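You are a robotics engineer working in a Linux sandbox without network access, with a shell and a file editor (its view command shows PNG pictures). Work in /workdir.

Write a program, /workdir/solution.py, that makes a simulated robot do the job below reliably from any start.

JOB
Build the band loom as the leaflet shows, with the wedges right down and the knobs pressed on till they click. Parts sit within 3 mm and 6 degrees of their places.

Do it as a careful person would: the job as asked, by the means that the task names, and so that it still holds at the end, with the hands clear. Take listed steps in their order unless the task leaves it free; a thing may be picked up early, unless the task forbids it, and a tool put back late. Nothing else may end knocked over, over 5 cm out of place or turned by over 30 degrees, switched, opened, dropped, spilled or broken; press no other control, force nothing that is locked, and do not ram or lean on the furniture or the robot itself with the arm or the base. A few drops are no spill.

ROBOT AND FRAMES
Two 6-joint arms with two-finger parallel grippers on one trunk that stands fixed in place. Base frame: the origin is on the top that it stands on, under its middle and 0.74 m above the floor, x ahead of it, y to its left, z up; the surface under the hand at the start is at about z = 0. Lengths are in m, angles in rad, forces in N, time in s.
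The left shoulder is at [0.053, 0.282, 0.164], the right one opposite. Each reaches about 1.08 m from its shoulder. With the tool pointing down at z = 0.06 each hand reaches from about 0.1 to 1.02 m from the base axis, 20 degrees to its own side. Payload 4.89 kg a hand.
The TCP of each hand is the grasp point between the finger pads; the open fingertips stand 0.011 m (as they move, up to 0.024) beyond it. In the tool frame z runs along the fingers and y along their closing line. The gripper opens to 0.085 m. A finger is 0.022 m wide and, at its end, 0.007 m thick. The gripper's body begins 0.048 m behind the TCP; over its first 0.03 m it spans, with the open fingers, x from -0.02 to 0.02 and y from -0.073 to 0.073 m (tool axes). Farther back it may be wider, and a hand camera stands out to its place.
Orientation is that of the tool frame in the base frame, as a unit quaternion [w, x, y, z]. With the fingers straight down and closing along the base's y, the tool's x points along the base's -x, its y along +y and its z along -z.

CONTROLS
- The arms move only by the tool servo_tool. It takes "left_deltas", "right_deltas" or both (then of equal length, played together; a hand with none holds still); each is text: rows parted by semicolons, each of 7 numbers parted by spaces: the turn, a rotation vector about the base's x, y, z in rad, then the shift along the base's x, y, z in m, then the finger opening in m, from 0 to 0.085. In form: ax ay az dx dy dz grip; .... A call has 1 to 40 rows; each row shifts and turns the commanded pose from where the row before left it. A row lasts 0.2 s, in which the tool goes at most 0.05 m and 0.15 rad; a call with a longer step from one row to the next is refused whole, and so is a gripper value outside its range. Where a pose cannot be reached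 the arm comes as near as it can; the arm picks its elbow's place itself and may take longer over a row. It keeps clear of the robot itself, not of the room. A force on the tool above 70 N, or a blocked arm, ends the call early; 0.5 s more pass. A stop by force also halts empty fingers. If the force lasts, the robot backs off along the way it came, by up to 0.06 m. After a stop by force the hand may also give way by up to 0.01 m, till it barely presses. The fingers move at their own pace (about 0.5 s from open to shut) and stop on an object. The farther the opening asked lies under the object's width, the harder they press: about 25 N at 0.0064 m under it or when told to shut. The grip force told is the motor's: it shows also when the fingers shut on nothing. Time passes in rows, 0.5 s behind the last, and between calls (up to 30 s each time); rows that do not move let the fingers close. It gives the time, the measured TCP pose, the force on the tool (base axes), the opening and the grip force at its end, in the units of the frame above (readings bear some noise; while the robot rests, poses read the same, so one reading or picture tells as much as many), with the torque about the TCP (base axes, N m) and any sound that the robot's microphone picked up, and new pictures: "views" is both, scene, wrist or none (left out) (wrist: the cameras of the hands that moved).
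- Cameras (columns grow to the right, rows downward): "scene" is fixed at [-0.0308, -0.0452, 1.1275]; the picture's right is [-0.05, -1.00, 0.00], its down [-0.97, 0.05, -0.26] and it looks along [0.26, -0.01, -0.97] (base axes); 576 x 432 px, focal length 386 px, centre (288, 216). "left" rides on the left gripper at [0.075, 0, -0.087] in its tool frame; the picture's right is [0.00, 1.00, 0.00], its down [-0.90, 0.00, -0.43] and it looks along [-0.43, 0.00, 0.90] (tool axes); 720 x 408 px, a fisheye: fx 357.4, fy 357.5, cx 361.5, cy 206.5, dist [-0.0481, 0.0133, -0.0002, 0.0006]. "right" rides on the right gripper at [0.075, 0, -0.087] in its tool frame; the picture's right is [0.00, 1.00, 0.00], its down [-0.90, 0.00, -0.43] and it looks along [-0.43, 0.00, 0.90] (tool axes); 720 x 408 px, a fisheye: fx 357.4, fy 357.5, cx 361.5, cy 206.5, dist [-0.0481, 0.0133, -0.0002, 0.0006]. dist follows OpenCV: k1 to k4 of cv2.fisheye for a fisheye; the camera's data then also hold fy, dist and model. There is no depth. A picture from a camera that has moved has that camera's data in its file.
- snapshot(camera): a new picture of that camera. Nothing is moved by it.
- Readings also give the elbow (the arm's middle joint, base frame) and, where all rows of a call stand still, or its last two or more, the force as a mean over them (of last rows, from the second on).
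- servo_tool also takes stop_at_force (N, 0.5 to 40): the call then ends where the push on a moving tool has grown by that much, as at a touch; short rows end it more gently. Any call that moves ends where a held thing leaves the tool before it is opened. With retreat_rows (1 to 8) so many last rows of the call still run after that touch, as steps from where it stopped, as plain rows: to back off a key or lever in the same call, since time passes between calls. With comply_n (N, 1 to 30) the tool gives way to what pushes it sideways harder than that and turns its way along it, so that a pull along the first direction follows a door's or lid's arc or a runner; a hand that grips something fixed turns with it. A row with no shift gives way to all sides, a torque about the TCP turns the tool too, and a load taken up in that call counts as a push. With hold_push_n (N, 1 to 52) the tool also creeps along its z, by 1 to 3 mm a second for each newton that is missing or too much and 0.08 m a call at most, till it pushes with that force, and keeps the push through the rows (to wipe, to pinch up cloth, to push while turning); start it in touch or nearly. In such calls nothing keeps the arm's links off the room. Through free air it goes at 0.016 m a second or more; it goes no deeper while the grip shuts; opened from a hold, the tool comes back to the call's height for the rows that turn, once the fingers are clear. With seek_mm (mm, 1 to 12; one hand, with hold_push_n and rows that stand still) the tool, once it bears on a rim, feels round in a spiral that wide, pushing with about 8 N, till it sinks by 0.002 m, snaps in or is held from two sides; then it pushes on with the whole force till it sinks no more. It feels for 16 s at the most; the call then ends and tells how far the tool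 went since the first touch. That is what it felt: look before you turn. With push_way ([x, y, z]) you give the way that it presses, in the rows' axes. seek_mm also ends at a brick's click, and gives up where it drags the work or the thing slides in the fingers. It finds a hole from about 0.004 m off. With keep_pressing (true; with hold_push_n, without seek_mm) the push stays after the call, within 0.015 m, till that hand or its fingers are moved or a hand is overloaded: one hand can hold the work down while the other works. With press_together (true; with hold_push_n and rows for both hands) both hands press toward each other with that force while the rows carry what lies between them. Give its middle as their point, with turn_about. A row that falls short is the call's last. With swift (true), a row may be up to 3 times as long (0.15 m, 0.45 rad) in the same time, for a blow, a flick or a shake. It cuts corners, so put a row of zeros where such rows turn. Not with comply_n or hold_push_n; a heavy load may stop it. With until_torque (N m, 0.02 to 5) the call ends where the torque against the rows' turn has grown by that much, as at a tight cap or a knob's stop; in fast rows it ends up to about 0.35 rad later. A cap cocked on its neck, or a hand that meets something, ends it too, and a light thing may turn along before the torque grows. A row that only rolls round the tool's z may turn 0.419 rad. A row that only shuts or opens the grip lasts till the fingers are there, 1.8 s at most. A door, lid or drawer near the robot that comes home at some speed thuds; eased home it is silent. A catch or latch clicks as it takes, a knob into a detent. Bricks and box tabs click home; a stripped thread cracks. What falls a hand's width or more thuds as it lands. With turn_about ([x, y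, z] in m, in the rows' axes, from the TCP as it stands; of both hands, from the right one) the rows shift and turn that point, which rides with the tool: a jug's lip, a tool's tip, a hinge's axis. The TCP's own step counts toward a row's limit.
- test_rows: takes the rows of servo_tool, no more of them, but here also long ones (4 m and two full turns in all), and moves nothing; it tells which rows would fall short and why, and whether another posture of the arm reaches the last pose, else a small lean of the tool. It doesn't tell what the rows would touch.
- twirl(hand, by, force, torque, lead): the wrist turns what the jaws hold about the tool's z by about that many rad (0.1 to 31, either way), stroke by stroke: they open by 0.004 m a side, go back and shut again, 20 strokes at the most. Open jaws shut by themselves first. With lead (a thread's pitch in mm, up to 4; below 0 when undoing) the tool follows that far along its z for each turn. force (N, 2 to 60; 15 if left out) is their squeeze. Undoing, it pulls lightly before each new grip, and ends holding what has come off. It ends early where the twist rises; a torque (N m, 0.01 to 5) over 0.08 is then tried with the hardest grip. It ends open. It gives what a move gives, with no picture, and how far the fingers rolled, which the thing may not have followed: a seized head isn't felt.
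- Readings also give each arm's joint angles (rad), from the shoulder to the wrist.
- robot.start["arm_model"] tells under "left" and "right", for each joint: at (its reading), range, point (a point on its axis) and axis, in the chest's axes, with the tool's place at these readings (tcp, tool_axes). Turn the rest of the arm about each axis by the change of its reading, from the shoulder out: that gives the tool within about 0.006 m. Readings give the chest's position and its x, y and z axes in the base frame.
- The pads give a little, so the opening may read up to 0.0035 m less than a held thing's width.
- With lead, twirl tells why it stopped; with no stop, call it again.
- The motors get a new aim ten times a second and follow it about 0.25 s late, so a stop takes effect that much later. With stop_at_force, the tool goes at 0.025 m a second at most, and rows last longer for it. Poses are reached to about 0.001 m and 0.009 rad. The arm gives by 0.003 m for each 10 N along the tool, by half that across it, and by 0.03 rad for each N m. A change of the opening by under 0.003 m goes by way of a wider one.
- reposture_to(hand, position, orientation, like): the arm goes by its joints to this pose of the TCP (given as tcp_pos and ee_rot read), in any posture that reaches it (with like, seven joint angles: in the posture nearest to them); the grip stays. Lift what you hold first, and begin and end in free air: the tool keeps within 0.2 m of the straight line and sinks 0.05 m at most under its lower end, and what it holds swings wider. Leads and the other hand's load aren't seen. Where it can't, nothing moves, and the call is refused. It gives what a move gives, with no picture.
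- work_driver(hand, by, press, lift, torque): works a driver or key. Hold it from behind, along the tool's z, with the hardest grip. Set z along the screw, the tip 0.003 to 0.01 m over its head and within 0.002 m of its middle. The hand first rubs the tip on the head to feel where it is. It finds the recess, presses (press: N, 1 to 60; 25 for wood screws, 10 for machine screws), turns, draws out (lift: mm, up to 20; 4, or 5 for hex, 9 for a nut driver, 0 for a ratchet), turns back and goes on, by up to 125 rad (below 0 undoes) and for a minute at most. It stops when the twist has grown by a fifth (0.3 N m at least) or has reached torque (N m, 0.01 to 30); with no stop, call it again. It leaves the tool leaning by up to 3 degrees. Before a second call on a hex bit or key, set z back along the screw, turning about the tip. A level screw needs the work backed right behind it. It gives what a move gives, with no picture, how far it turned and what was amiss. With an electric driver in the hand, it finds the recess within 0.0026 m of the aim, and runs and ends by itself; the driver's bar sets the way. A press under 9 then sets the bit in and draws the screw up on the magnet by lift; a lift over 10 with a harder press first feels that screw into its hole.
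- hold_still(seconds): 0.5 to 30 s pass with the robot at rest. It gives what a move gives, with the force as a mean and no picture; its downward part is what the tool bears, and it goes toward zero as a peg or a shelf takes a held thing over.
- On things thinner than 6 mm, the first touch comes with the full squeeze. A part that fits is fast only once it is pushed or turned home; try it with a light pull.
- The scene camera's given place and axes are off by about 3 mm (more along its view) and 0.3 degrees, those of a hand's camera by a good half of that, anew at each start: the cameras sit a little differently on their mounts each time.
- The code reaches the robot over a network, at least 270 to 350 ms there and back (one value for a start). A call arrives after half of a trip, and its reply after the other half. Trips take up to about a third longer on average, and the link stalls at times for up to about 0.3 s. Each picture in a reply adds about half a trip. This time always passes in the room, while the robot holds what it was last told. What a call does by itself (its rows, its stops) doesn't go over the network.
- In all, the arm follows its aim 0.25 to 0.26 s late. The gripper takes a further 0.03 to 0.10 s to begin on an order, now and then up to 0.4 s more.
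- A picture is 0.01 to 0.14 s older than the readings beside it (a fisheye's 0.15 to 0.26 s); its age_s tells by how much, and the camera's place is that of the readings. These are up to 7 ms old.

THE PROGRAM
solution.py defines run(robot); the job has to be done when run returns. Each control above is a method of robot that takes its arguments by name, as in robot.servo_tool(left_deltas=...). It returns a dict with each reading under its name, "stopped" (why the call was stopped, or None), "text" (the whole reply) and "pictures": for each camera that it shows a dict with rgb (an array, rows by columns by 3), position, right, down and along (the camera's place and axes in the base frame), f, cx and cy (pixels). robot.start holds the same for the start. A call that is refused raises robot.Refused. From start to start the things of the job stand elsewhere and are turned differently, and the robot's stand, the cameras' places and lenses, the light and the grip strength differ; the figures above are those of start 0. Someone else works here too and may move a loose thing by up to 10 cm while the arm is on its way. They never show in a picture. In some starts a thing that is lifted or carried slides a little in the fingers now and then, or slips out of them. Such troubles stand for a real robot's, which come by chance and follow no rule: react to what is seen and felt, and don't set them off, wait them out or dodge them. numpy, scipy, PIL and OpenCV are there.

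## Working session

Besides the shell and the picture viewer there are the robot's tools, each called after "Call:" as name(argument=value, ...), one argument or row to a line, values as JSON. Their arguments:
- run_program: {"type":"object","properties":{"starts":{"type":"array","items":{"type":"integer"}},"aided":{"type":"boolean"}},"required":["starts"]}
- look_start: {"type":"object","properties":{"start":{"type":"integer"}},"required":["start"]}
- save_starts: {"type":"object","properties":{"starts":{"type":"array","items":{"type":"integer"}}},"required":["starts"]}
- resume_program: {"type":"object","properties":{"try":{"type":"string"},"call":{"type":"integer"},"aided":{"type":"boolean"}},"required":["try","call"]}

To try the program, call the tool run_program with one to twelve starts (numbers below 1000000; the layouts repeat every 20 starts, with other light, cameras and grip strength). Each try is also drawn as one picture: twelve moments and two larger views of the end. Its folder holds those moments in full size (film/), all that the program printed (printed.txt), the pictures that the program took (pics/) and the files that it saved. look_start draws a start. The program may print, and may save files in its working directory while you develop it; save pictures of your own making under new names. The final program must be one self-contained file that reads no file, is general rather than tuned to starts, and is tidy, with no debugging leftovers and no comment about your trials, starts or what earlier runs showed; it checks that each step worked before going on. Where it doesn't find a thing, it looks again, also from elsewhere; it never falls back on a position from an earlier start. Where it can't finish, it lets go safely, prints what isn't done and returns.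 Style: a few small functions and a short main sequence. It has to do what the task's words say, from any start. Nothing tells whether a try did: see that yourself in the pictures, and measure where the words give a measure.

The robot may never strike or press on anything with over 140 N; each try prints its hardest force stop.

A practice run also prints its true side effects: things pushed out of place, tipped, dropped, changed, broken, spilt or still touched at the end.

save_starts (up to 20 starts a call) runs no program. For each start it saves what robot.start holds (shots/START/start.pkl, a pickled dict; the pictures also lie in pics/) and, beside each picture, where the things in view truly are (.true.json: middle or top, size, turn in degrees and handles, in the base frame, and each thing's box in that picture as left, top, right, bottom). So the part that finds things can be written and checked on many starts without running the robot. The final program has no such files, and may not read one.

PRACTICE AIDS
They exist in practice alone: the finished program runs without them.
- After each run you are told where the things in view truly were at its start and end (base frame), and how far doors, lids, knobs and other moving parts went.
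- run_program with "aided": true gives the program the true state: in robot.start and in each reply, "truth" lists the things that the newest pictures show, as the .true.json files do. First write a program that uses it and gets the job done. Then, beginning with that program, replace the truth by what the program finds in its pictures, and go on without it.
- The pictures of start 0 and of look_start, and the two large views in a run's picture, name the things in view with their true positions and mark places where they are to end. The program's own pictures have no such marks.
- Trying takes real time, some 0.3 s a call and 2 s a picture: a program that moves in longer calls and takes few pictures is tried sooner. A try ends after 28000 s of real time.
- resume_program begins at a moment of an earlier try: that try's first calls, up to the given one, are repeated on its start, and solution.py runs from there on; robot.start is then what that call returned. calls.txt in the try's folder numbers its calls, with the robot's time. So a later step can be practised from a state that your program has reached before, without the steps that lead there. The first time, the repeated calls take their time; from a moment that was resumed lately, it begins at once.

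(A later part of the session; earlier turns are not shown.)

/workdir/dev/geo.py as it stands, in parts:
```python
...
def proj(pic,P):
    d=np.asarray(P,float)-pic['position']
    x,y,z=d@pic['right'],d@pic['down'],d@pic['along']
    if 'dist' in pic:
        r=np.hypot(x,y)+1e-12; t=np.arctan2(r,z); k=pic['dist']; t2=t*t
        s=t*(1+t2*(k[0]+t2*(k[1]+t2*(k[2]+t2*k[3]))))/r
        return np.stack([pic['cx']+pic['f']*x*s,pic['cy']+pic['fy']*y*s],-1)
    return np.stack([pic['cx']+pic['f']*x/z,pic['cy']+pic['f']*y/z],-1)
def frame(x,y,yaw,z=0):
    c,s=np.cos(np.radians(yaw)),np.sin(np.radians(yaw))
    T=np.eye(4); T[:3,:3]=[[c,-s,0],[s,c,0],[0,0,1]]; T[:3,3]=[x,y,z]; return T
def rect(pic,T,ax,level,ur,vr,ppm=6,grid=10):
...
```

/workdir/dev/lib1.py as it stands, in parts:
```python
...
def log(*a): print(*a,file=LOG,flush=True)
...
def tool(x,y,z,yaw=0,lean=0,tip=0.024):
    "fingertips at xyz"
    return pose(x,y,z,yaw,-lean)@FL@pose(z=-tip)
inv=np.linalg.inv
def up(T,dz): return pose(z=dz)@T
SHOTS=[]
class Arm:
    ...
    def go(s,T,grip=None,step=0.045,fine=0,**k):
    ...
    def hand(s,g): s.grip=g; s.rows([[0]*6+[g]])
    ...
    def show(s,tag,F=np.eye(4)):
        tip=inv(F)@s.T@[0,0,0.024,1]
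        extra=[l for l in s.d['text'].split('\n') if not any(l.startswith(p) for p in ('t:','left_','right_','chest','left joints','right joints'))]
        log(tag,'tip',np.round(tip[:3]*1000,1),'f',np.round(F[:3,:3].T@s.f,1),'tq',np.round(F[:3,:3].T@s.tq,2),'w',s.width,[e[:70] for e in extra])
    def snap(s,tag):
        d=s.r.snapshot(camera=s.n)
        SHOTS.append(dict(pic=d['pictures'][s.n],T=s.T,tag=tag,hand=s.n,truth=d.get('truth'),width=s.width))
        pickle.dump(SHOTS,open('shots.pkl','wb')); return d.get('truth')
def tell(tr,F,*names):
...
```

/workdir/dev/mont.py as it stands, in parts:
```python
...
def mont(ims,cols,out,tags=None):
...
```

```bash
cd /workdir; cat layouts.py; python3 layouts.py; cat solution.py
```

```text
import json,pickle,numpy as np
def things(i):
    out=[]
    for c in ('scene','left','right'):
        for t in json.load(open(f'shots/{i}/pics/000_{c}.true.json'))['things']:
            if not any(o['name']==t['name'] and o['centre']==t['centre'] for o in out): out.append(t)
    return out
if __name__=='__main__':
  for i in range(20):
    s=pickle.load(open(f'shots/{i}/start.pkl','rb'))
    print('==',i,'L',s['left_tcp_pos'],s['left_ee_rot'],'R',s['right_tcp_pos'],s['right_ee_rot'],'chest',s['chest position'], 'shoulders',s['arm_model']['left']['point'][0],s['arm_model']['right']['point'][0], 'cam',s['pictures']['scene']['position'])
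    by={}
    for t in things(i): by.setdefault(t['name'],[]).append((t['centre'][0],t['centre'][1],int(t['yaw'])))
    print('  ','; '.join(f"{k.replace('loom ','')}:{v if k!='loom wedge' else (v[0],v[-1])}" for k,v in by.items()))
== 0 L [0.6526, 0.2556, 0.3038] [0.0, 0.0, 1.0, 0.0] R [0.4909, -0.2712, 0.2987] [0.0, 0.0, 1.0, 0.0] chest [0.0, 0.0001, 0.164] shoulders [0.06, 0.42, 0.0] [0.06, -0.42, 0.0] cam [-0.0308 -0.0452  1.1275]
   base:[(0.29, -0.06, -102)]; side:[(0.296, 0.104, -99), (0.335, -0.229, -88)]; wedge:((0.159, 0.182, -83), (0.308, 0.2, -83)); heddle:[(0.225, 0.26, 7)]; beam:[(0.318, -0.287, -89), (0.319, -0.342, -89)]; stick shuttle:[(0.269, -0.504, 4)]; beam knob:[(0.441, 0.007, -9), (0.463, -0.137, -81)]; leaflet:[(0.599, -0.07, -90)]; beam holder:[(0.327, -0.339, -89)]; yarn peg:[(0.43, 0.38, -90)]
== 1 L [0.5112, 0.3138, 0.2628] [0.0, 0.0, 1.0, 0.0] R [0.612, -0.1535, 0.2831] [0.0, 0.0, 1.0, 0.0] chest [0.0001, 0.0002, 0.164] shoulders [0.06, 0.42, 0.0] [0.06, -0.42, 0.0] cam [0.0841 0.742  0.6418]
   base:[(0.301, 0.045, -95)]; side:[(0.283, 0.209, -82), (0.338, -0.13, -90)]; wedge:((0.283, 0.289, -72), (0.426, 0.335, -72)); heddle:[(0.333, 0.379, 18)]; beam:[(0.378, -0.217, -109), (0.359, -0.269, -109)]; stick shuttle:[(0.35, -0.322, -19)]; beam knob:[(0.427, 0.048, 115), (0.45, -0.024, -94)]; yarn peg:[(0.43, 0.48, -90), (0.37, 0.48, -90)]; wedge holder:[(0.343, 0.348, -72)]
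== 2 L [0.5308, 0.1822, 0.3217] [0.0, 0.0, 1.0, 0.0] R [0.5628, -0.3074, 0.2861] [0.0, 0.0, 1.0, 0.0] chest [-0.0003, 0.0002, 0.1641] shoulders [0.06, 0.42, 0.0] [0.06, -0.42, 0.0] cam [0.0813 0.0827 1.0654]
   base:[(0.241, -0.026, -172)]; side:[(0.252, 0.135, -87), (0.225, -0.163, -97)]; wedge:((0.223, 0.242, -105), (0.368, 0.204, -105)); heddle:[(0.313, 0.291, -15)]; beam:[(0.346, -0.245, -90), (0.346, -0.3, -90)]; stick shuttle:[(0.339, -0.45, 19)]; beam knob:[(0.433, 0.076, -81), (0.425, -0.127, 177)]; leaflet:[(0.604, -0.045, -86)]; beam holder:[(0.355, -0.297, -90)]; yarn peg:[(0.43, 0.43, -90)]
== 3 L [0.5011, 0.2525, 0.3323] [0.0, 0.0, 1.0, 0.0] R [0.5526, -0.0958, 0.3092] [0.001, 0.001, 1.0, 0.001] chest [-0.0, 0.0, 0.1641] shoulders [0.06, 0.42, 0.0] [0.06, -0.42, 0.0] cam [0.0613 0.7619 0.5057]
   base:[(0.193, 0.031, 112)]; side:[(0.325, 0.185, -90), (0.315, -0.138, -87)]; wedge:((0.223, 0.233, -90), (0.373, 0.234, -90)); heddle:[(0.297, 0.303, 0)]; beam:[(0.316, -0.223, -70), (0.335, -0.275, -70)]; stick shuttle:[(0.361, -0.322, 20)]; beam knob:[(0.365, 0.082, -108), (0.343, 0.0, 99)]; leaflet:[(0.602, 0.064, -90)]; yarn peg:[(0.43, 0.48, -90), (0.37, 0.48, -90)]
== 4 L [0.6299, 0.483, 0.2567] [0.0, 0.0, 1.0, 0.0] R [0.5507, -0.1061, 0.289] [0.0, 0.0, 1.0, 0.001] chest [-0.0001, -0.0, 0.1641] shoulders [0.06, 0.42, 0.0] [0.06, -0.42, 0.0] cam [-0.0156 -0.0618  1.1683]
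   base:[(0.285, 0.023, -79)]; side:[(0.3, 0.212, -89), (0.325, -0.125, -90)]; wedge:((0.226, 0.295, -102), (0.324, 0.274, -102)); heddle:[(0.265, 0.358, -12)]; beam:[(0.328, -0.183, -96), (0.322, -0.238, -96)]; stick shuttle:[(0.227, -0.397, -168)]; beam knob:[(0.417, 0.145, 180), (0.419, -0.029, -98)]; leaflet:[(0.584, 0.07, -91)]; yarn peg:[(0.43, 0.48, -90), (0.37, 0.48, -90)]; axle post:[(0.43, 0.54, -90)]
== 5 L [0.5896, 0.2724, 0.2633] [0.0, 0.0, 1.0, 0.0] R [0.5537, -0.2369, 0.3025] [0.0, 0.0, 1.0, 0.0] chest [0.0002, -0.0001, 0.1642] shoulders [0.06, 0.42, 0.0] [0.06, -0.42, 0.0] cam [0.0045 0.819  0.5289]
   base:[(0.183, -0.042, 7)]; side:[(0.246, 0.103, 89), (0.394, -0.17, -86)]; wedge:((0.23, 0.21, -68), (0.369, 0.265, -68)); heddle:[(0.274, 0.303, 22)]; beam:[(0.288, -0.246, -86), (0.291, -0.301, -86)]; stick shuttle:[(0.477, -0.364, 29)]; beam knob:[(0.428, 0.076, -74), (0.464, -0.098, -106)]; leaflet:[(0.613, 0.096, -91)]; yarn peg:[(0.43, 0.43, -90), (0.37, 0.43, -90)]
== 6 L [0.6186, 0.1776, 0.2985] [0.0, 0.0, 1.0, 0.0] R [0.6784, -0.4158, 0.2826] [0.0, 0.0, 1.0, 0.0] chest [-0.0001, -0.0001, 0.1639] shoulders [0.06, 0.42, 0.0] [0.06, -0.42, 0.0] cam [-0.0956 -0.0014  0.8455]
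   base:[(0.303, -0.051, -105)]; side:[(0.161, -0.054, -9), (0.321, -0.227, -92)]; wedge:((0.14, 0.206, -110), (0.281, 0.156, -110)); heddle:[(0.234, 0.247, -20)]; beam:[(0.334, -0.29, -91), (0.333, -0.345, -91)]; stick shuttle:[(0.471, -0.453, -2)]; beam knob:[(0.442, -0.088, 158), (0.452, -0.155, 19)]; leaflet:[(0.599, -0.07, -90)]; yarn peg:[(0.43, 0.38, -90), (0.37, 0.38, -90)]
== 7 L [0.6355, 0.3877, 0.3064] [0.0, 0.0, 1.0, 0.0] R [0.549, -0.1154, 0.3056] [0.001, 0.001, 1.0, 0.001] chest [-0.0001, -0.0001, 0.164] shoulders [0.06, 0.42, 0.0] [0.06, -0.42, 0.0] cam [-0.4764  1.9583  0.8379]
   base:[(0.306, 0.079, -95)]; side:[(0.152, 0.271, 173), (0.195, -0.097, -107)]; wedge:((0.291, 0.258, -81), (0.439, 0.282, -81)); heddle:[(0.355, 0.339, 9)]; beam:[(0.26, -0.193, -99), (0.251, -0.248, -99)]; stick shuttle:[(0.205, -0.373, -14)]; beam knob:[(0.432, 0.12, 24), (0.394, -0.069, 73)]; leaflet:[(0.578, 0.042, -91)]; yarn peg:[(0.43, 0.48, -90)]; axle post:[(0.43, 0.54, -90)]
== 8 L [0.3868, -0.034, 0.3339] [0.0, 0.0, 1.0, 0.0] R [0.39, -0.4666, 0.3163] [0.0, 0.0, 1.0, 0.0] chest [0.0001, -0.0002, 0.1639] shoulders [0.06, 0.42, 0.0] [0.06, -0.42, 0.0] cam [ 0.0578 -0.057   1.0807]
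   base:[(0.295, -0.258, -89)]; side:[(0.12, -0.23, 37), (0.294, -0.418, 94)]; wedge:((0.234, -0.01, -87), (0.383, -0.001, -87)); heddle:[(0.305, 0.064, 3)]; beam:[(0.309, -0.48, -94), (0.305, -0.535, -94)]; stick shuttle:[(0.454, -0.661, 173)]; beam knob:[(0.436, -0.134, -168), (0.421, -0.248, -70)]; beam holder:[(0.314, -0.533, -94)]; wedge holder:[(0.306, 0.032, -87)]; yarn peg:[(0.37, 0.18, -90)]
== 9 L [0.55, 0.111, 0.3227] [0.0, 0.0, 1.0, 0.0] R [0.6239, -0.3345, 0.3105] [0.0, 0.0, 1.0, 0.0] chest [0.0002, -0.0001, 0.1641] shoulders [0.06, 0.42, 0.0] [0.06, -0.42, 0.0] cam [0.0928 0.7185 0.4866]
   base:[(0.249, -0.072, 66)]; side:[(0.332, 0.091, -88), (0.325, -0.225, -90)]; wedge:((0.157, 0.145, -80), (0.305, 0.171, -80)); heddle:[(0.219, 0.227, 10)]; beam:[(0.303, -0.277, -92), (0.301, -0.332, -92)]; stick shuttle:[(0.404, -0.474, -152)]; beam knob:[(0.396, -0.056, -98), (0.401, -0.148, -94)]; leaflet:[(0.579, 0.018, -87)]; yarn peg:[(0.43, 0.38, -90), (0.37, 0.38, -90)]
== 10 L [0.5017, 0.3264, 0.3377] [0.0, 0.0, 1.0, 0.0] R [0.5493, -0.1134, 0.348] [0.0, 0.0, 1.0, 0.0] chest [0.0001, -0.0, 0.1641] shoulders [0.06, 0.42, 0.0] [0.06, -0.42, 0.0] cam [0.1325 0.8182 0.5119]
   base:[(0.278, 0.06, -171)]; side:[(0.338, 0.192, -90), (0.222, -0.091, -97)]; wedge:((0.192, 0.249, -71), (0.333, 0.297, -71)); heddle:[(0.24, 0.339, 19)]; beam:[(0.337, -0.188, -91), (0.336, -0.243, -91)]; stick shuttle:[(0.293, -0.377, 26)]; beam knob:[(0.452, 0.131, 137), (0.436, 0.051, -122)]; leaflet:[(0.609, 0.044, -92)]; yarn peg:[(0.43, 0.48, -90), (0.37, 0.48, -90)]
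== 11 L [0.5733, 0.3102, 0.3251] [0.0, 0.0, 1.0, 0.0] R [0.6092, -0.3061, 0.3277] [0.0, 0.0, 1.0, 0.0] chest [-0.0001, 0.0, 0.1637] shoulders [0.06, 0.42, 0.0] [0.06, -0.42, 0.0] cam [0.0188 0.0837 1.0583]
   base:[(0.24, -0.022, 158)]; side:[(0.268, 0.142, -88), (0.207, -0.164, -91)]; wedge:((0.217, 0.199, -72), (0.36, 0.245, -72)); heddle:[(0.267, 0.289, 18)]; beam:[(0.296, -0.26, -100), (0.286, -0.314, -100)]; stick shuttle:[(0.285, -0.368, -10)]; beam knob:[(0.408, 0.016, 84), (0.4, -0.079, -3)]; yarn peg:[(0.38, 0.43, -90), (0.32, 0.43, -90)]; leaflet:[(0.553, 0.011, -88)]
== 12 L [0.6529, 0.3189, 0.2869] [0.0, 0.0, 1.0, 0.0] R [0.5463, -0.1274, 0.2803] [0.0, 0.0, 1.0, 0.001] chest [-0.0001, 0.0, 0.1639] shoulders [0.06, 0.42, 0.0] [0.06, -0.42, 0.0] cam [0.0165 0.8281 0.4748]
   base:[(0.232, 0.026, 10)]; side:[(0.22, 0.287, 25), (0.29, -0.104, -94)]; wedge:((0.349, 0.303, -100), (0.497, 0.276, -100)); heddle:[(0.435, 0.358, -10)]; beam:[(0.263, -0.179, -94), (0.259, -0.234, -94)]; stick shuttle:[(0.355, -0.36, -178)]; beam knob:[(0.456, 0.057, -60), (0.45, -0.085, -101)]; leaflet:[(0.612, 0.011, -90)]; yarn peg:[(0.43, 0.48, -90)]; wedge holder:[(0.429, 0.326, -100)]
== 13 L [0.5491, 0.1152, 0.3504] [0.0, 0.0, 1.0, 0.0] R [0.4898, -0.2735, 0.3361] [0.0, 0.0, 1.0, 0.001] chest [0.0002, -0.0, 0.1641] shoulders [0.06, 0.42, 0.0] [0.06, -0.42, 0.0] cam [-1.1476  1.1138  1.2414]
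   base:[(0.199, -0.102, -10)]; side:[(0.137, 0.157, -179), (0.325, -0.225, -90)]; wedge:((0.29, 0.192, -85), (0.439, 0.206, -85)); heddle:[(0.358, 0.268, 5)]; beam:[(0.284, -0.288, -88), (0.286, -0.343, -88)]; stick shuttle:[(0.221, -0.494, 21)]; beam knob:[(0.44, 0.064, -6), (0.404, -0.11, -115)]; leaflet:[(0.598, -0.065, -87)]; beam holder:[(0.294, -0.34, -88)]; wedge holder:[(0.361, 0.236, -85)]
== 14 L [0.3886, -0.003, 0.3502] [0.0, 0.0, 1.0, 0.0] R [0.313, -0.7856, 0.2791] [0.0, 0.0, 1.0, 0.0] chest [0.0003, -0.0002, 0.164] shoulders [0.06, 0.42, 0.0] [0.06, -0.42, 0.0] cam [-0.2248 -0.4848  1.3956]
   base:[(0.27, -0.357, -166)]; side:[(0.27, -0.201, -96), (0.419, -0.584, 8)]; wedge:((0.152, -0.117, -88), (0.301, -0.112, -88)); heddle:[(0.224, -0.045, 2)]; beam:[(0.206, -0.58, -87), (0.21, -0.635, -87)]; stick shuttle:[(0.259, -0.786, 26)]; beam knob:[(0.43, -0.336, -72), (0.444, -0.411, 50)]; yarn peg:[(0.37, 0.08, -90), (0.43, 0.08, -90), (0.31, 0.08, -90)]
== 15 L [0.6643, 0.3241, 0.2847] [0.0, 0.0, 1.0, 0.0] R [0.5506, -0.1082, 0.3108] [0.0, 0.0, 1.0, 0.0] chest [-0.0001, 0.0001, 0.164] shoulders [0.06, 0.42, 0.0] [0.06, -0.42, 0.0] cam [ 0.0592 -0.0111  1.0828]
   base:[(0.288, 0.044, -91)]; side:[(0.132, 0.035, 162), (0.354, -0.119, -98)]; wedge:((0.276, 0.215, -75), (0.421, 0.255, -75)); heddle:[(0.33, 0.303, 15)]; beam:[(0.323, -0.203, -83), (0.329, -0.257, -83)]; stick shuttle:[(0.28, -0.387, 3)]; beam knob:[(0.426, 0.102, 58), (0.422, -0.032, 163)]; leaflet:[(0.604, 0.101, -93)]; yarn peg:[(0.43, 0.48, -90)]; beam holder:[(0.338, -0.253, -83)]
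== 16 L [0.5662, 0.1811, 0.3407] [0.0, 0.0, 1.0, 0.0] R [0.537, -0.1628, 0.3261] [0.0, 0.0, 1.0, 0.0] chest [-0.0, 0.0, 0.164] shoulders [0.06, 0.42, 0.0] [0.06, -0.42, 0.0] cam [-0.0102  0.7234  0.4898]
   base:[(0.264, -0.014, 176)]; side:[(0.287, 0.119, -100), (0.293, -0.182, -101)]; wedge:((0.298, 0.246, -108), (0.441, 0.2, -108)); heddle:[(0.391, 0.289, -18)]; beam:[(0.243, -0.271, -90), (0.244, -0.326, -90)]; stick shuttle:[(0.253, -0.379, 0)]; beam knob:[(0.411, 0.004, 172), (0.425, -0.073, 102)]; leaflet:[(0.565, -0.06, -90)]; wedge holder:[(0.381, 0.258, -108)]; yarn peg:[(0.38, 0.43, -90)]
== 17 L [0.5295, 0.518, 0.324] [0.0, 0.0, 1.0, 0.0] R [0.5572, -0.0665, 0.2546] [0.0, 0.0, 1.0, 0.001] chest [0.0, -0.0, 0.1639] shoulders [0.06, 0.42, 0.0] [0.06, -0.42, 0.0] cam [-0.0832 -0.0869  1.124 ]
   base:[(0.291, 0.102, -90)]; side:[(0.173, 0.182, 4), (0.248, -0.06, 84)]; wedge:((0.293, 0.363, -109), (0.435, 0.315, -109)); heddle:[(0.386, 0.405, -19)]; beam:[(0.208, -0.157, -85), (0.212, -0.212, -85)]; stick shuttle:[(0.343, -0.377, -26)]; beam knob:[(0.423, 0.17, -152), (0.404, -0.009, -115)]; leaflet:[(0.597, 0.022, -93)]; yarn peg:[(0.43, 0.53, -90), (0.37, 0.53, -90)]
== 18 L [0.4893, 0.5707, 0.2682] [0.0, 0.0, 1.0, 0.0] R [0.3869, 0.0368, 0.3253] [0.0, 0.0, 1.0, 0.0] chest [0.0002, 0.0, 0.1639] shoulders [0.06, 0.42, 0.0] [0.06, -0.42, 0.0] cam [-9.0000e-04 -3.6200e-02  1.1509e+00]
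   base:[(0.21, 0.129, 179)]; side:[(0.277, 0.253, -89), (0.2, -0.008, 93)]; wedge:((0.253, 0.315, -63), (0.388, 0.382, -63)); heddle:[(0.289, 0.411, 27)]; beam:[(0.241, -0.122, -87), (0.243, -0.177, -87)]; stick shuttle:[(0.313, -0.349, 158)]; beam knob:[(0.452, 0.13, -56), (0.437, -0.007, 168)]; yarn peg:[(0.43, 0.53, -90), (0.37, 0.53, -90)]; axle post:[(0.43, 0.59, -90)]
== 19 L [0.5313, 0.1809, 0.2694] [0.0, 0.0, 1.0, 0.0] R [0.5959, -0.3602, 0.3286] [0.001, 0.0, 1.0, -0.002] chest [-0.0, 0.0001, 0.164] shoulders [0.06, 0.42, 0.0] [0.06, -0.42, 0.0] cam [ 0.0255 -0.0072  1.1076]
   base:[(0.26, -0.076, 67)]; side:[(0.332, 0.109, 94), (0.452, -0.287, 178)]; wedge:((0.157, 0.227, -106), (0.302, 0.187, -106)); heddle:[(0.248, 0.274, -16)]; beam:[(0.319, -0.251, -104), (0.306, -0.304, -104)]; stick shuttle:[(0.303, -0.488, 51)]; beam knob:[(0.407, 0.043, -176), (0.413, -0.063, -91)]; yarn peg:[(0.43, 0.38, -90), (0.37, 0.38, -90)]; leaflet:[(0.599, -0.093, -90)]
import sys,os; sys.path.insert(0,'/workdir/dev')
from lib1 import *
def both(robot,l,r,TL,TR):
    el,er=l.err(TL),r.err(TR)
    n=int(max(1,*[np.ceil(max(np.linalg.norm(e[3:])/0.045,np.linalg.norm(e[:3])/0.14)) for e in (el,er)]))
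    txt=lambda e:'; '.join([' '.join('%.6f'%v for v in [*(e/n),0.085])]*n+['0 0 0 0 0 0 0.085'])
    d=robot.servo_tool(left_deltas=txt(el),right_deltas=txt(er)); l.take(d); r.take(d)
    log(np.round(l.err(TL)*1000),np.round(r.err(TR)*1000),d['stopped'])
def run(robot):
    r=Arm(robot,'right'); l=Arm(robot,'left')
    both(robot,l,r,up(l.T,0.40-l.T[2,3]),up(r.T,0.40-r.T[2,3]))
    both(robot,l,r,tool(0.42,0.40,0.36,0,-20),tool(0.42,-0.40,0.36,0,-20)); l.snap('a'); r.snap('a')
    both(robot,l,r,tool(0.31,0.20,0.36,0,-5),tool(0.31,-0.20,0.36,0,-5)); l.snap('b'); r.snap('b')
    both(robot,l,r,tool(0.42,0.40,0.36,0,-20),tool(0.44,0.0,0.36,0,-25)); r.snap('c')
    for s in SHOTS: s['truth']=s['truth']
```

View /workdir/start0/pics/000_scene.png

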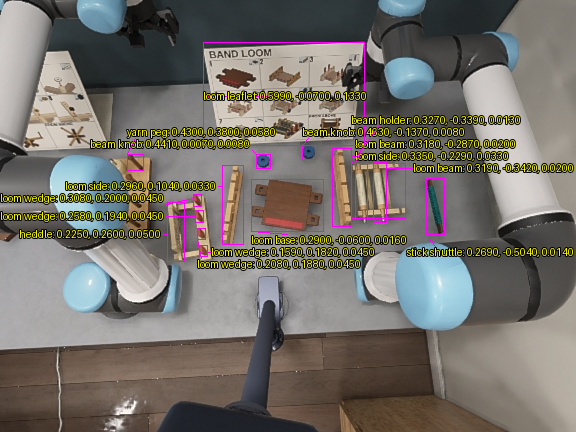

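```bash
cd /workdir; cat dev/mont.py; cat dev/shots.py; python3 - <<'E'
import sys,pickle,glob; sys.path.insert(0,'dev')
import numpy as np,cv2
from mont import mont
S=pickle.load(open('runs/013_start0/shots.pkl','rb'))
print(S[4]['truth'][:3])
print({k:(v if k!='rgb' else v.shape) for k,v in S[4]['pic'].items()})
mont([s['pic']['rgb'] for s in S],2,'a.png',[s['tag']+s['hand'] for s in S])
E
```

```text
import pickle,sys,numpy as np,cv2
def mont(ims,cols,out,tags=None):
    h,w=ims[0].shape[:2]; rows=(len(ims)+cols-1)//cols
    W=np.zeros((rows*h,cols*w,3),np.uint8)
    for i,im in enumerate(ims):
        im=np.ascontiguousarray(im).copy()
        if tags: cv2.putText(im,str(tags[i]),(5,18),0,0.55,(255,255,0),2)
        W[i//cols*h:i//cols*h+im.shape[0],i%cols*w:i%cols*w+im.shape[1]]=im
    cv2.imwrite(out,W[...,::-1])
import sys; sys.path.insert(0,'/workdir/dev')
from mont import *
import glob
d=sys.argv[1] if not sys.argv[1].isdigit() else glob.glob('/workdir/runs/%03d_*'%int(sys.argv[1]))[0]
S=pickle.load(open(d+'/shots.pkl','rb'))
ix=[int(a) for a in sys.argv[2:]] or range(len(S))
print([(i,s['tag']) for i,s in enumerate(S)])
mont([S[i]['pic']['rgb'] for i in ix],2,'/workdir/a.png',[(i,S[i]['tag']) for i in ix])
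[{'name': 'loom base', 'centre': [0.29, -0.06, 0.016], 'size': [0.202, 0.14, 0.032], 'yaw': -102.0, 'tilt': 0, 'foot_top_z': [0.0, 0.032]}, {'name': 'loom side', 'centre': [0.296, 0.104, 0.033], 'size': [0.032, 0.224, 0.066], 'yaw': -99.0, 'tilt': 0, 'foot_top_z': [0.0, 0.066]}, {'name': 'loom side', 'centre': [0.335, -0.229, 0.033], 'size': [0.032, 0.224, 0.066], 'yaw': -88.0, 'tilt': 0, 'foot_top_z': [0.0, 0.066]}]
{'position': array([ 4.184e-01, -1.000e-04,  4.930e-01]), 'right': array([1.e-03, 1.e+00, 7.e-04]), 'down': array([ 0.9999, -0.001 ,  0.0139]), 'along': array([ 1.390e-02,  7.000e-04, -9.999e-01]), 'f': 357.4, 'cx': 361.5, 'cy': 206.5, 'fy': 357.5, 'dist': array([-0.0481,  0.0133, -0.0002,  0.0006]), 'model': 'fisheye', 'age_s': 0.18, 'rgb': (408, 720, 3)}
```

View /workdir/a.png

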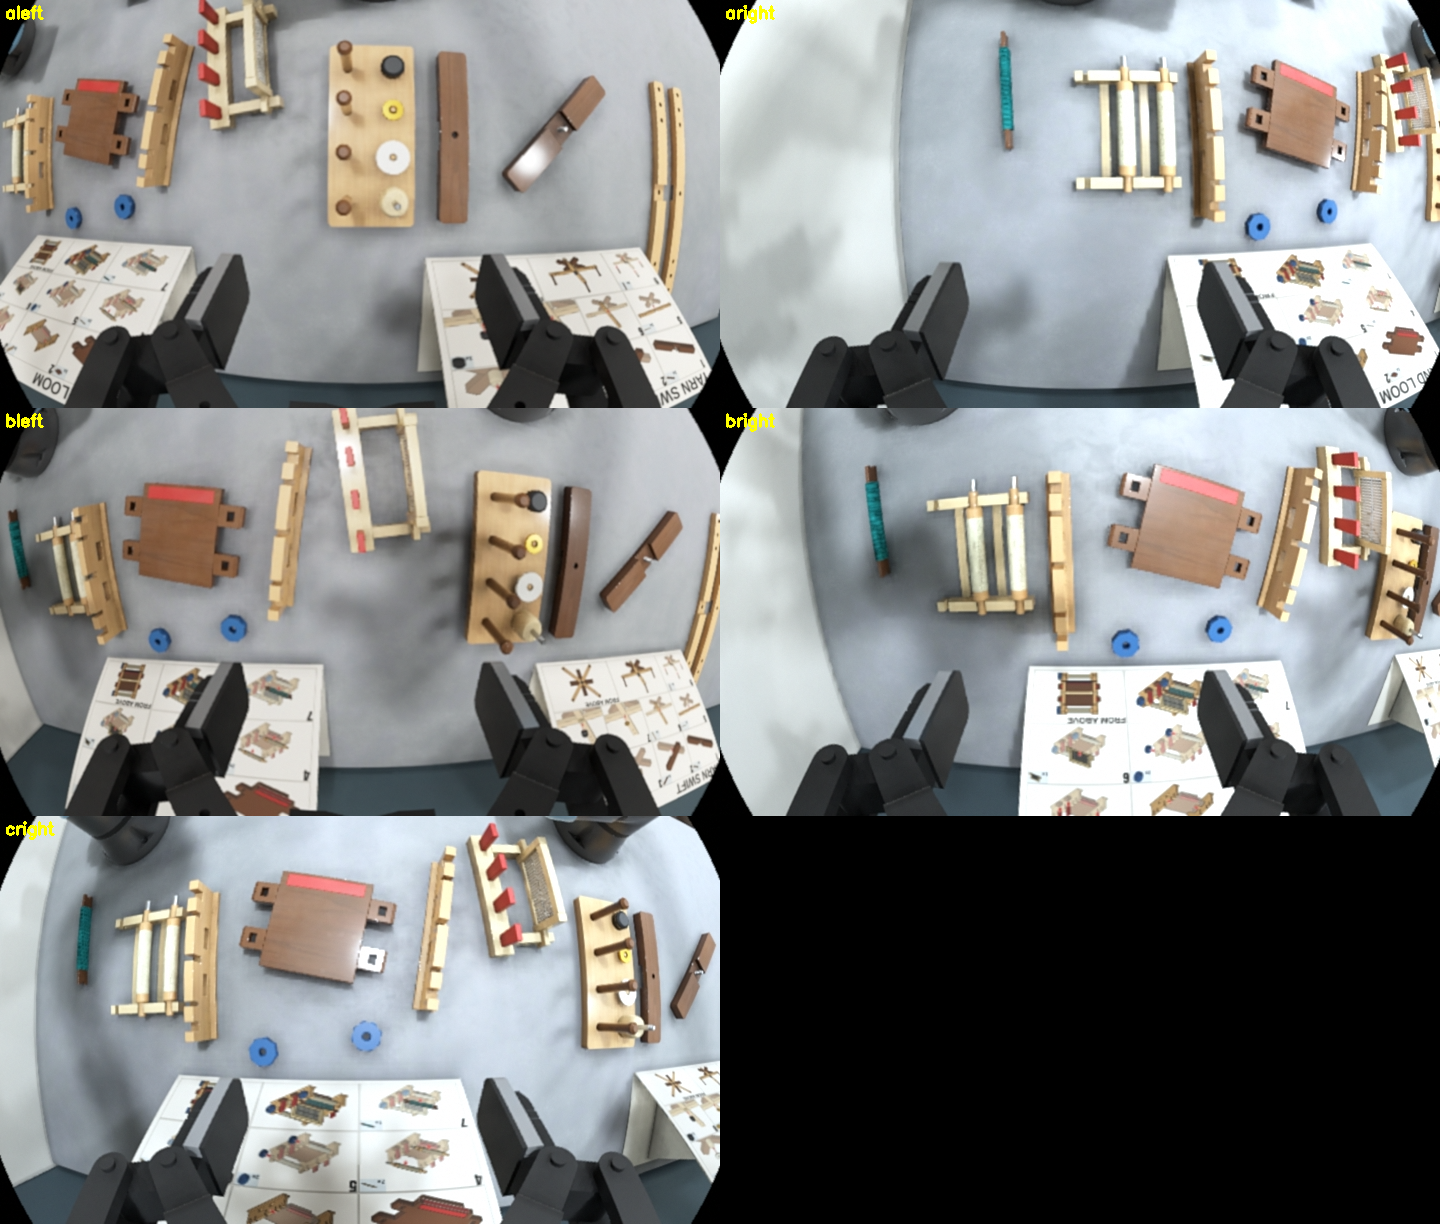

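```bash
cd /workdir; cat > dev/data.py <<'E'
import pickle,glob,sys
sys.path.insert(0,'/workdir')
def survey(i):
    return pickle.load(open(glob.glob('/workdir/runs/01[34]_start%d/shots.pkl'%i)[0],'rb'))
def truths(S):
    out=[]
    for s in S:
        for t in s['truth'] or []:
            if not any(o['name']==t['name'] and abs(o['centre'][0]-t['centre'][0])+abs(o['centre'][1]-t['centre'][1])<0.004 for o in out): out.append(t)
    return out
E
python3 - <<'E'
import sys; sys.path.insert(0,'dev')
import numpy as np,cv2
from data import *
from geo import *
from scipy.spatial.transform import Rotation as R
ims=[]
for i in range(20):
    S=survey(i); tr=truths(S)
    L=[t for t in tr if t['name']=='loom leaflet'][0]
    if i<2: print(L); print(sorted(set(t['name'] for t in tr)))
    T=frame(*L['centre'][:2],L['yaw']); 
    A=np.eye(4); A[:3,:3]=R.from_euler('x',54,degrees=True).as_matrix(); A[:3,3]=[0,-0.096,0]
    T=T@A
    best=None
    for s in S:
        p=proj(s['pic'],(T@[0.13,0.05,0,1])[:3])
        sc=p[1] if abs(p[0]-360)>40 else p[1]-30
        if best is None or (abs(p[0]-360)<250 and p[1]<300 and sc<best[0]): best=(sc if abs(p[0]-360)<250 else 999,s)
    ims.append(rect(best[1]['pic'],T,'xy',0,(-70,210),(0,110),1.3,0))
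mont(ims,4,'a.png',list(range(20)))
E
```

```text
Traceback (most recent call last):
  File "<stdin>", line 9, in <module>
IndexError: list index out of range
```

View /workdir/a.png

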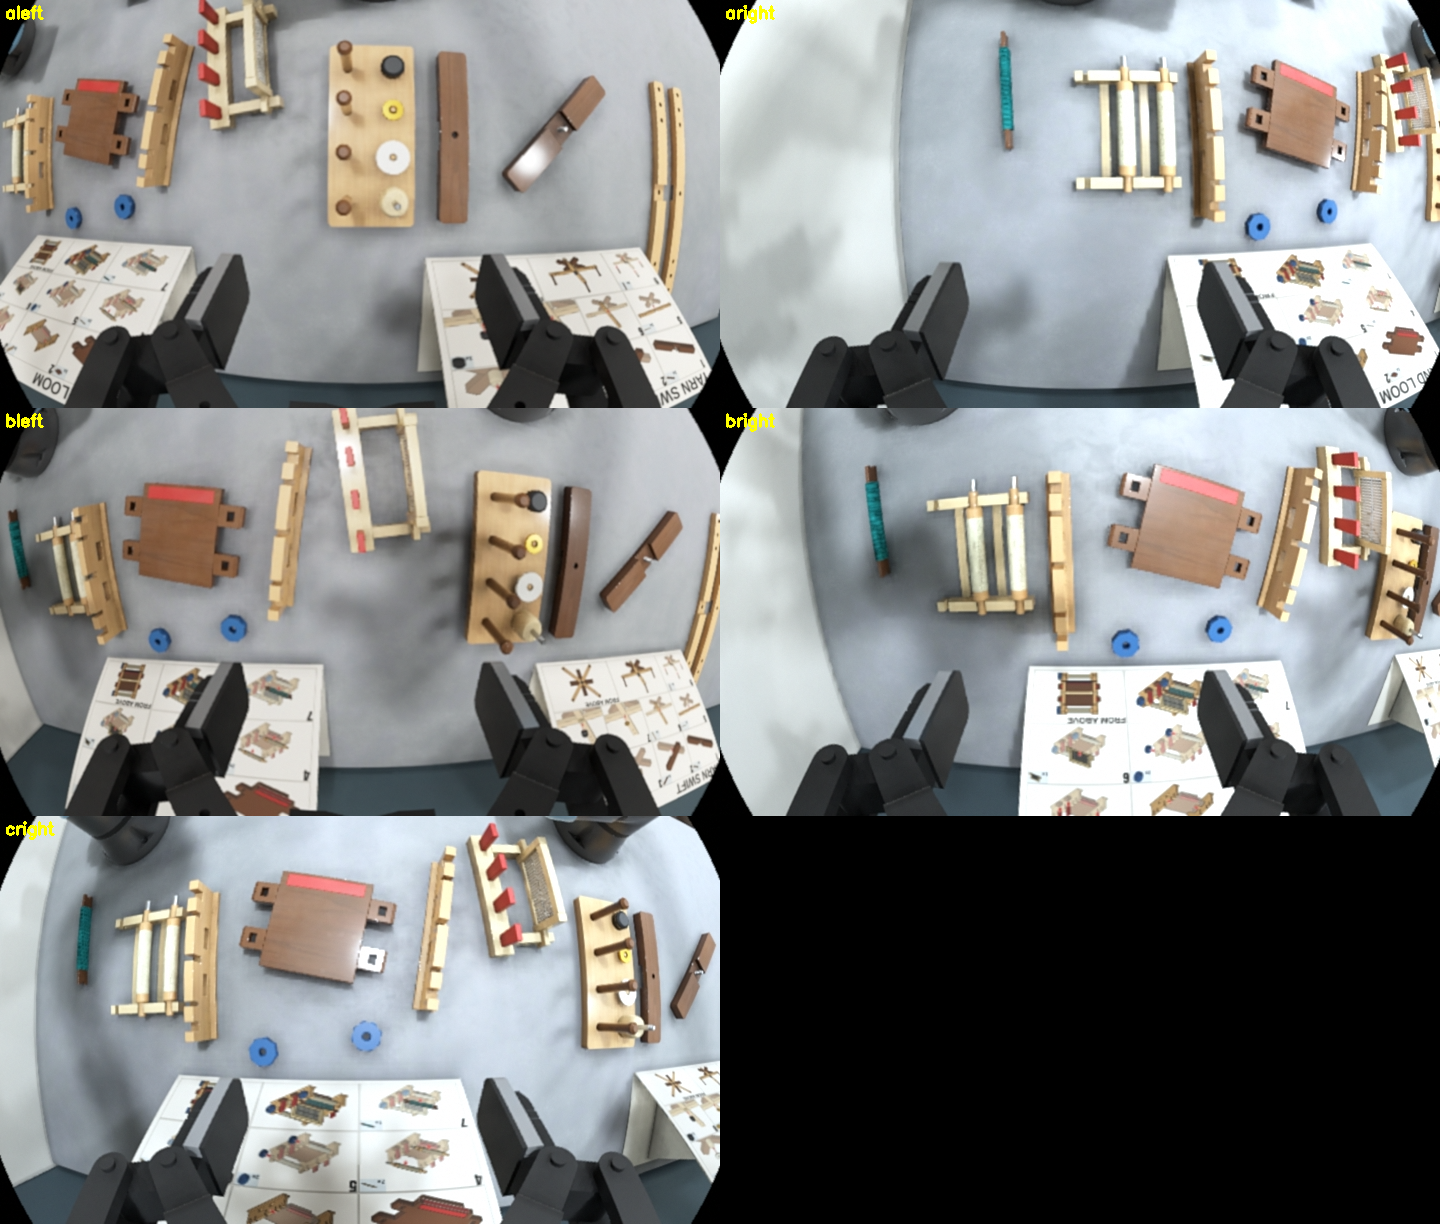

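```bash
cd /workdir; python3 - <<'E'
import sys; sys.path.insert(0,'dev')
import numpy as np,cv2
from data import *
from geo import *
ims=[]
for i in range(20):
    S=survey(i); tr=truths(S)
    if i<1: print(sorted(set(t['name'] for t in tr)))
    im=S[3]['pic']['rgb'][200:408,130:690][::-1,::-1]
    ims.append(cv2.resize(im,None,fx=0.85,fy=0.85,interpolation=cv2.INTER_AREA))
mont(ims,4,'a.png',list(range(20)))
E
```

```text
['beam knob', 'heddle', 'loom base', 'loom beam', 'loom side', 'loom wedge', 'stick shuttle', 'yarn peg']
```

View /workdir/a.png

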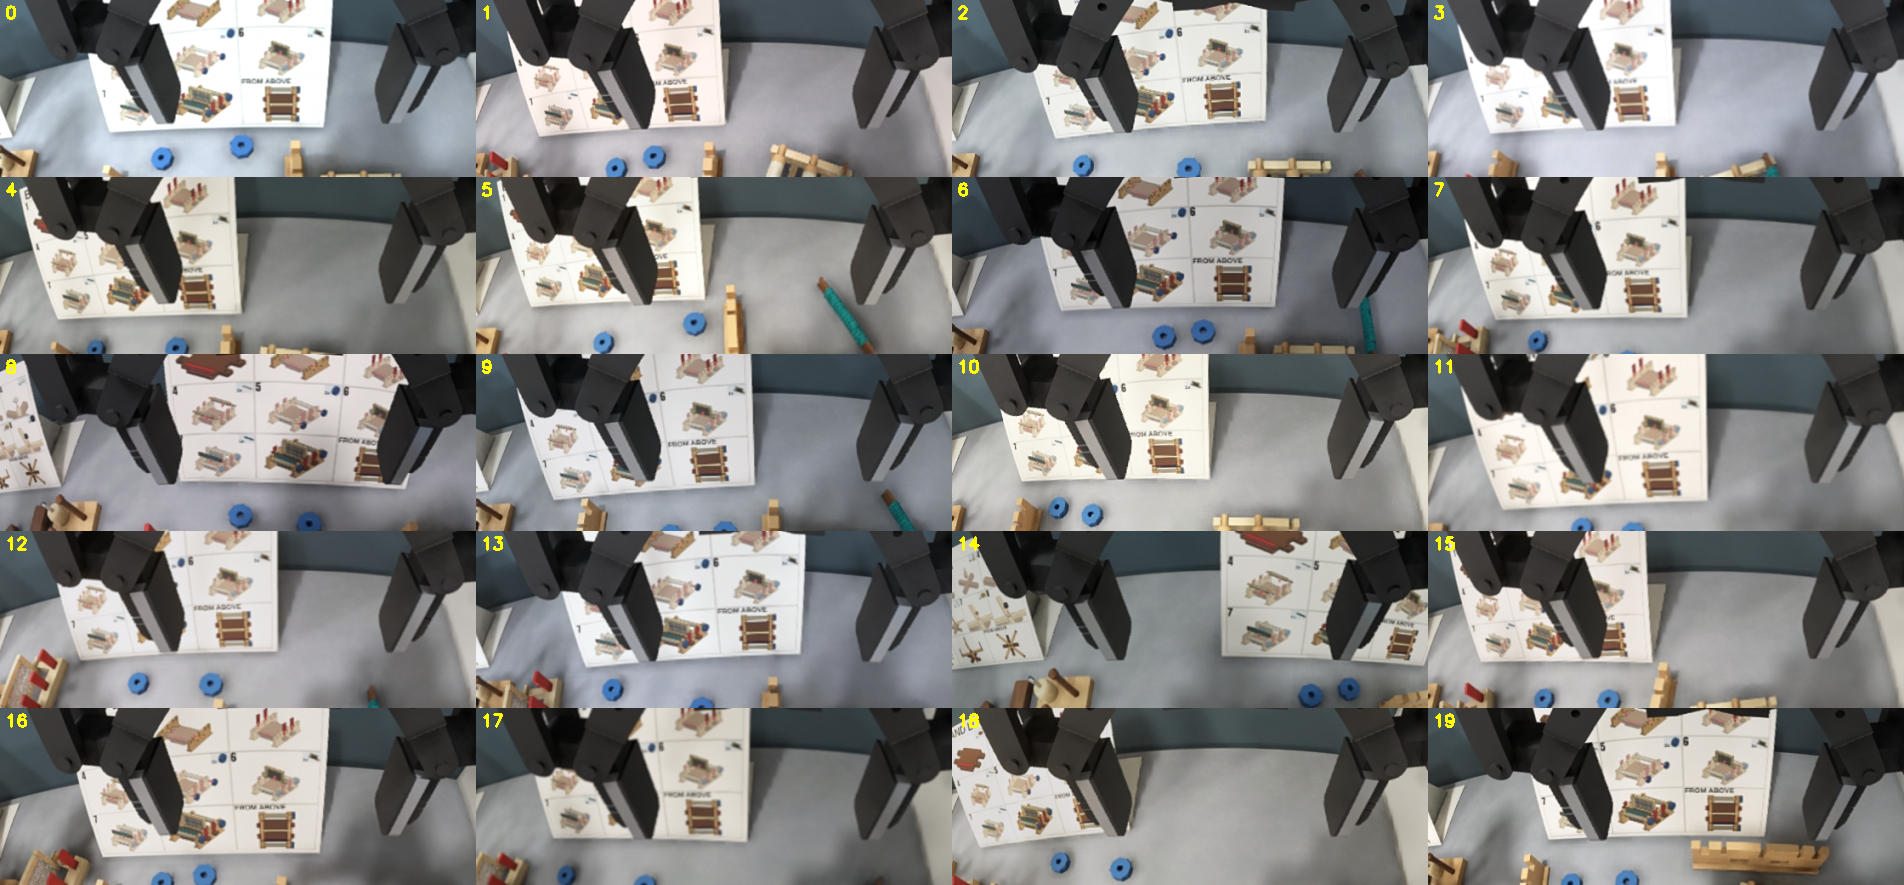

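```bash
cd /workdir; cat > solution.py <<'E'
import sys,os; sys.path.insert(0,'/workdir/dev')
from lib1 import *
import lib1
def wrap(a,p=180): return (a+p/2)%p-p/2
G={'loom side':(90,0.040,0.04),'loom wedge':(90,0.067,0.03),'loom beam':(90,0.012,0.034),'beam knob':(None,0.003,0.055),'heddle':(0,0.075,0.035),'stick shuttle':(0,None,0.03)}
def near(tr,name,c):
    c=[(np.linalg.norm(np.array(t['centre'])-c),k) for k,t in enumerate(tr) if t['name']==name]
    return tr[min(c)[1]] if c else None
def run(robot):
    A={'right':Arm(robot,'right'),'left':Arm(robot,'left')}
    home={'left':tool(0.36,0.36,0.34,0,-10),'right':tool(0.36,-0.36,0.34,0,-10)}
    tr=[]
    for h,a in A.items():
        a.go(up(a.T,0.38-a.T[2,3])); a.go(home[h])
    for h,a in A.items():
        for t in a.snap('s'):
            if not any(o['name']==t['name'] and o['centre']==t['centre'] for o in tr): tr.append(t)
    base=[t for t in tr if t['name']=='loom base'][0]
    for name in G:
        for t in [t for t in tr if t['name']==name]:
            c=np.array(t['centre']); h='left' if c[1]>(-0.05 if base['centre'][1]>-0.2 else -0.15) else 'right'; a=A[h]
            if np.hypot(c[0]-0.06,abs(c[1])-0.42)<0.22 or c[0]<0.17: log('skip',name); continue
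            o,z,g=G[name]; yaw=0 if o is None else wrap(t['yaw']+o); z=z or c[2]-0.006
            log('==',name,h,t['centre'],t['yaw'],t['size'],'t',a.d['t'])
            a.go(tool(c[0],c[1],0.2,yaw),grip=g); a.go(tool(c[0],c[1],0.125,yaw))
            u=near(a.snap('pre'),name,c)
            if u is None or np.linalg.norm(np.array(u['centre'])-c)>0.002:
                log('MOVED',u)
                if u is None: a.go(home[h]); continue
                t=u; c=np.array(t['centre']); yaw=0 if o is None else wrap(t['yaw']+o); a.go(tool(c[0],c[1],0.125,yaw),fine=1)
            P=tool(c[0],c[1],z,yaw); a.go(up(P,0.02),fine=1); a.go(P,step=0.01,stop_at_force=10); a.hand(0); w0=a.width
            rel=(inv(a.T)@[*c,1])[:3]
            if w0<0.003:
                log('EMPTY',near(a.snap('empty'),name,c)); a.hand(g); a.go(up(P,0.2)); a.go(home[h]); continue
            ok=True
            b=np.array(base['centre']); Q=up(P,0.11); M=Q.copy(); M[:2,3]=[max(b[0],0.26),b[1] if abs(b[1])<0.2 else -0.15]
            for tag,W in (('lift',Q),('mid',M),('back',Q)):
                d=a.go(W)
                if d['stopped'] or abs(a.width-w0)>0.002 or tag!='lift':
                    u=near(a.snap(tag),name,(a.T@[*rel,1])[:3])
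                    e=None if u is None else np.round(((inv(a.T)@[*u['centre'],1])[:3]-rel)*1000,1)
                    if e is None or np.abs(e).max()>1.6 or u['tilt']>1 or d['stopped']:
                        log('SLIP',tag,e,u,d['stopped'],a.width,np.round(a.T[:3,3],3),d['t']); a.show('     ')
                    if a.width<0.003 or d['stopped']:
                        ok=False; robot.hold_still(seconds=2); log('   rest',near(a.snap('rest'),name,(a.T@[*rel,1])[:3])); break
            if ok: a.go(up(P,0.025),fine=2); a.go(up(P,0.0005),step=0.01,stop_at_force=6)
            a.hand(g); a.go(up(a.T,0.22-a.T[2,3]))
            o=A['left' if h=='right' else 'right']
            a.go(home[h])
    SH=[s for s in SHOTS if s['tag'] in('rest','mid')]
E
sed -i "s/pickle.dump(SHOTS,open('shots.pkl','wb')); return/pickle.dump(SHOTS,open('shots.pkl','wb')); return/" dev/lib1.py; df -h /workdir | tail -1
```

```text
/dev/vda        252G  1.8G   80G   3% /
```

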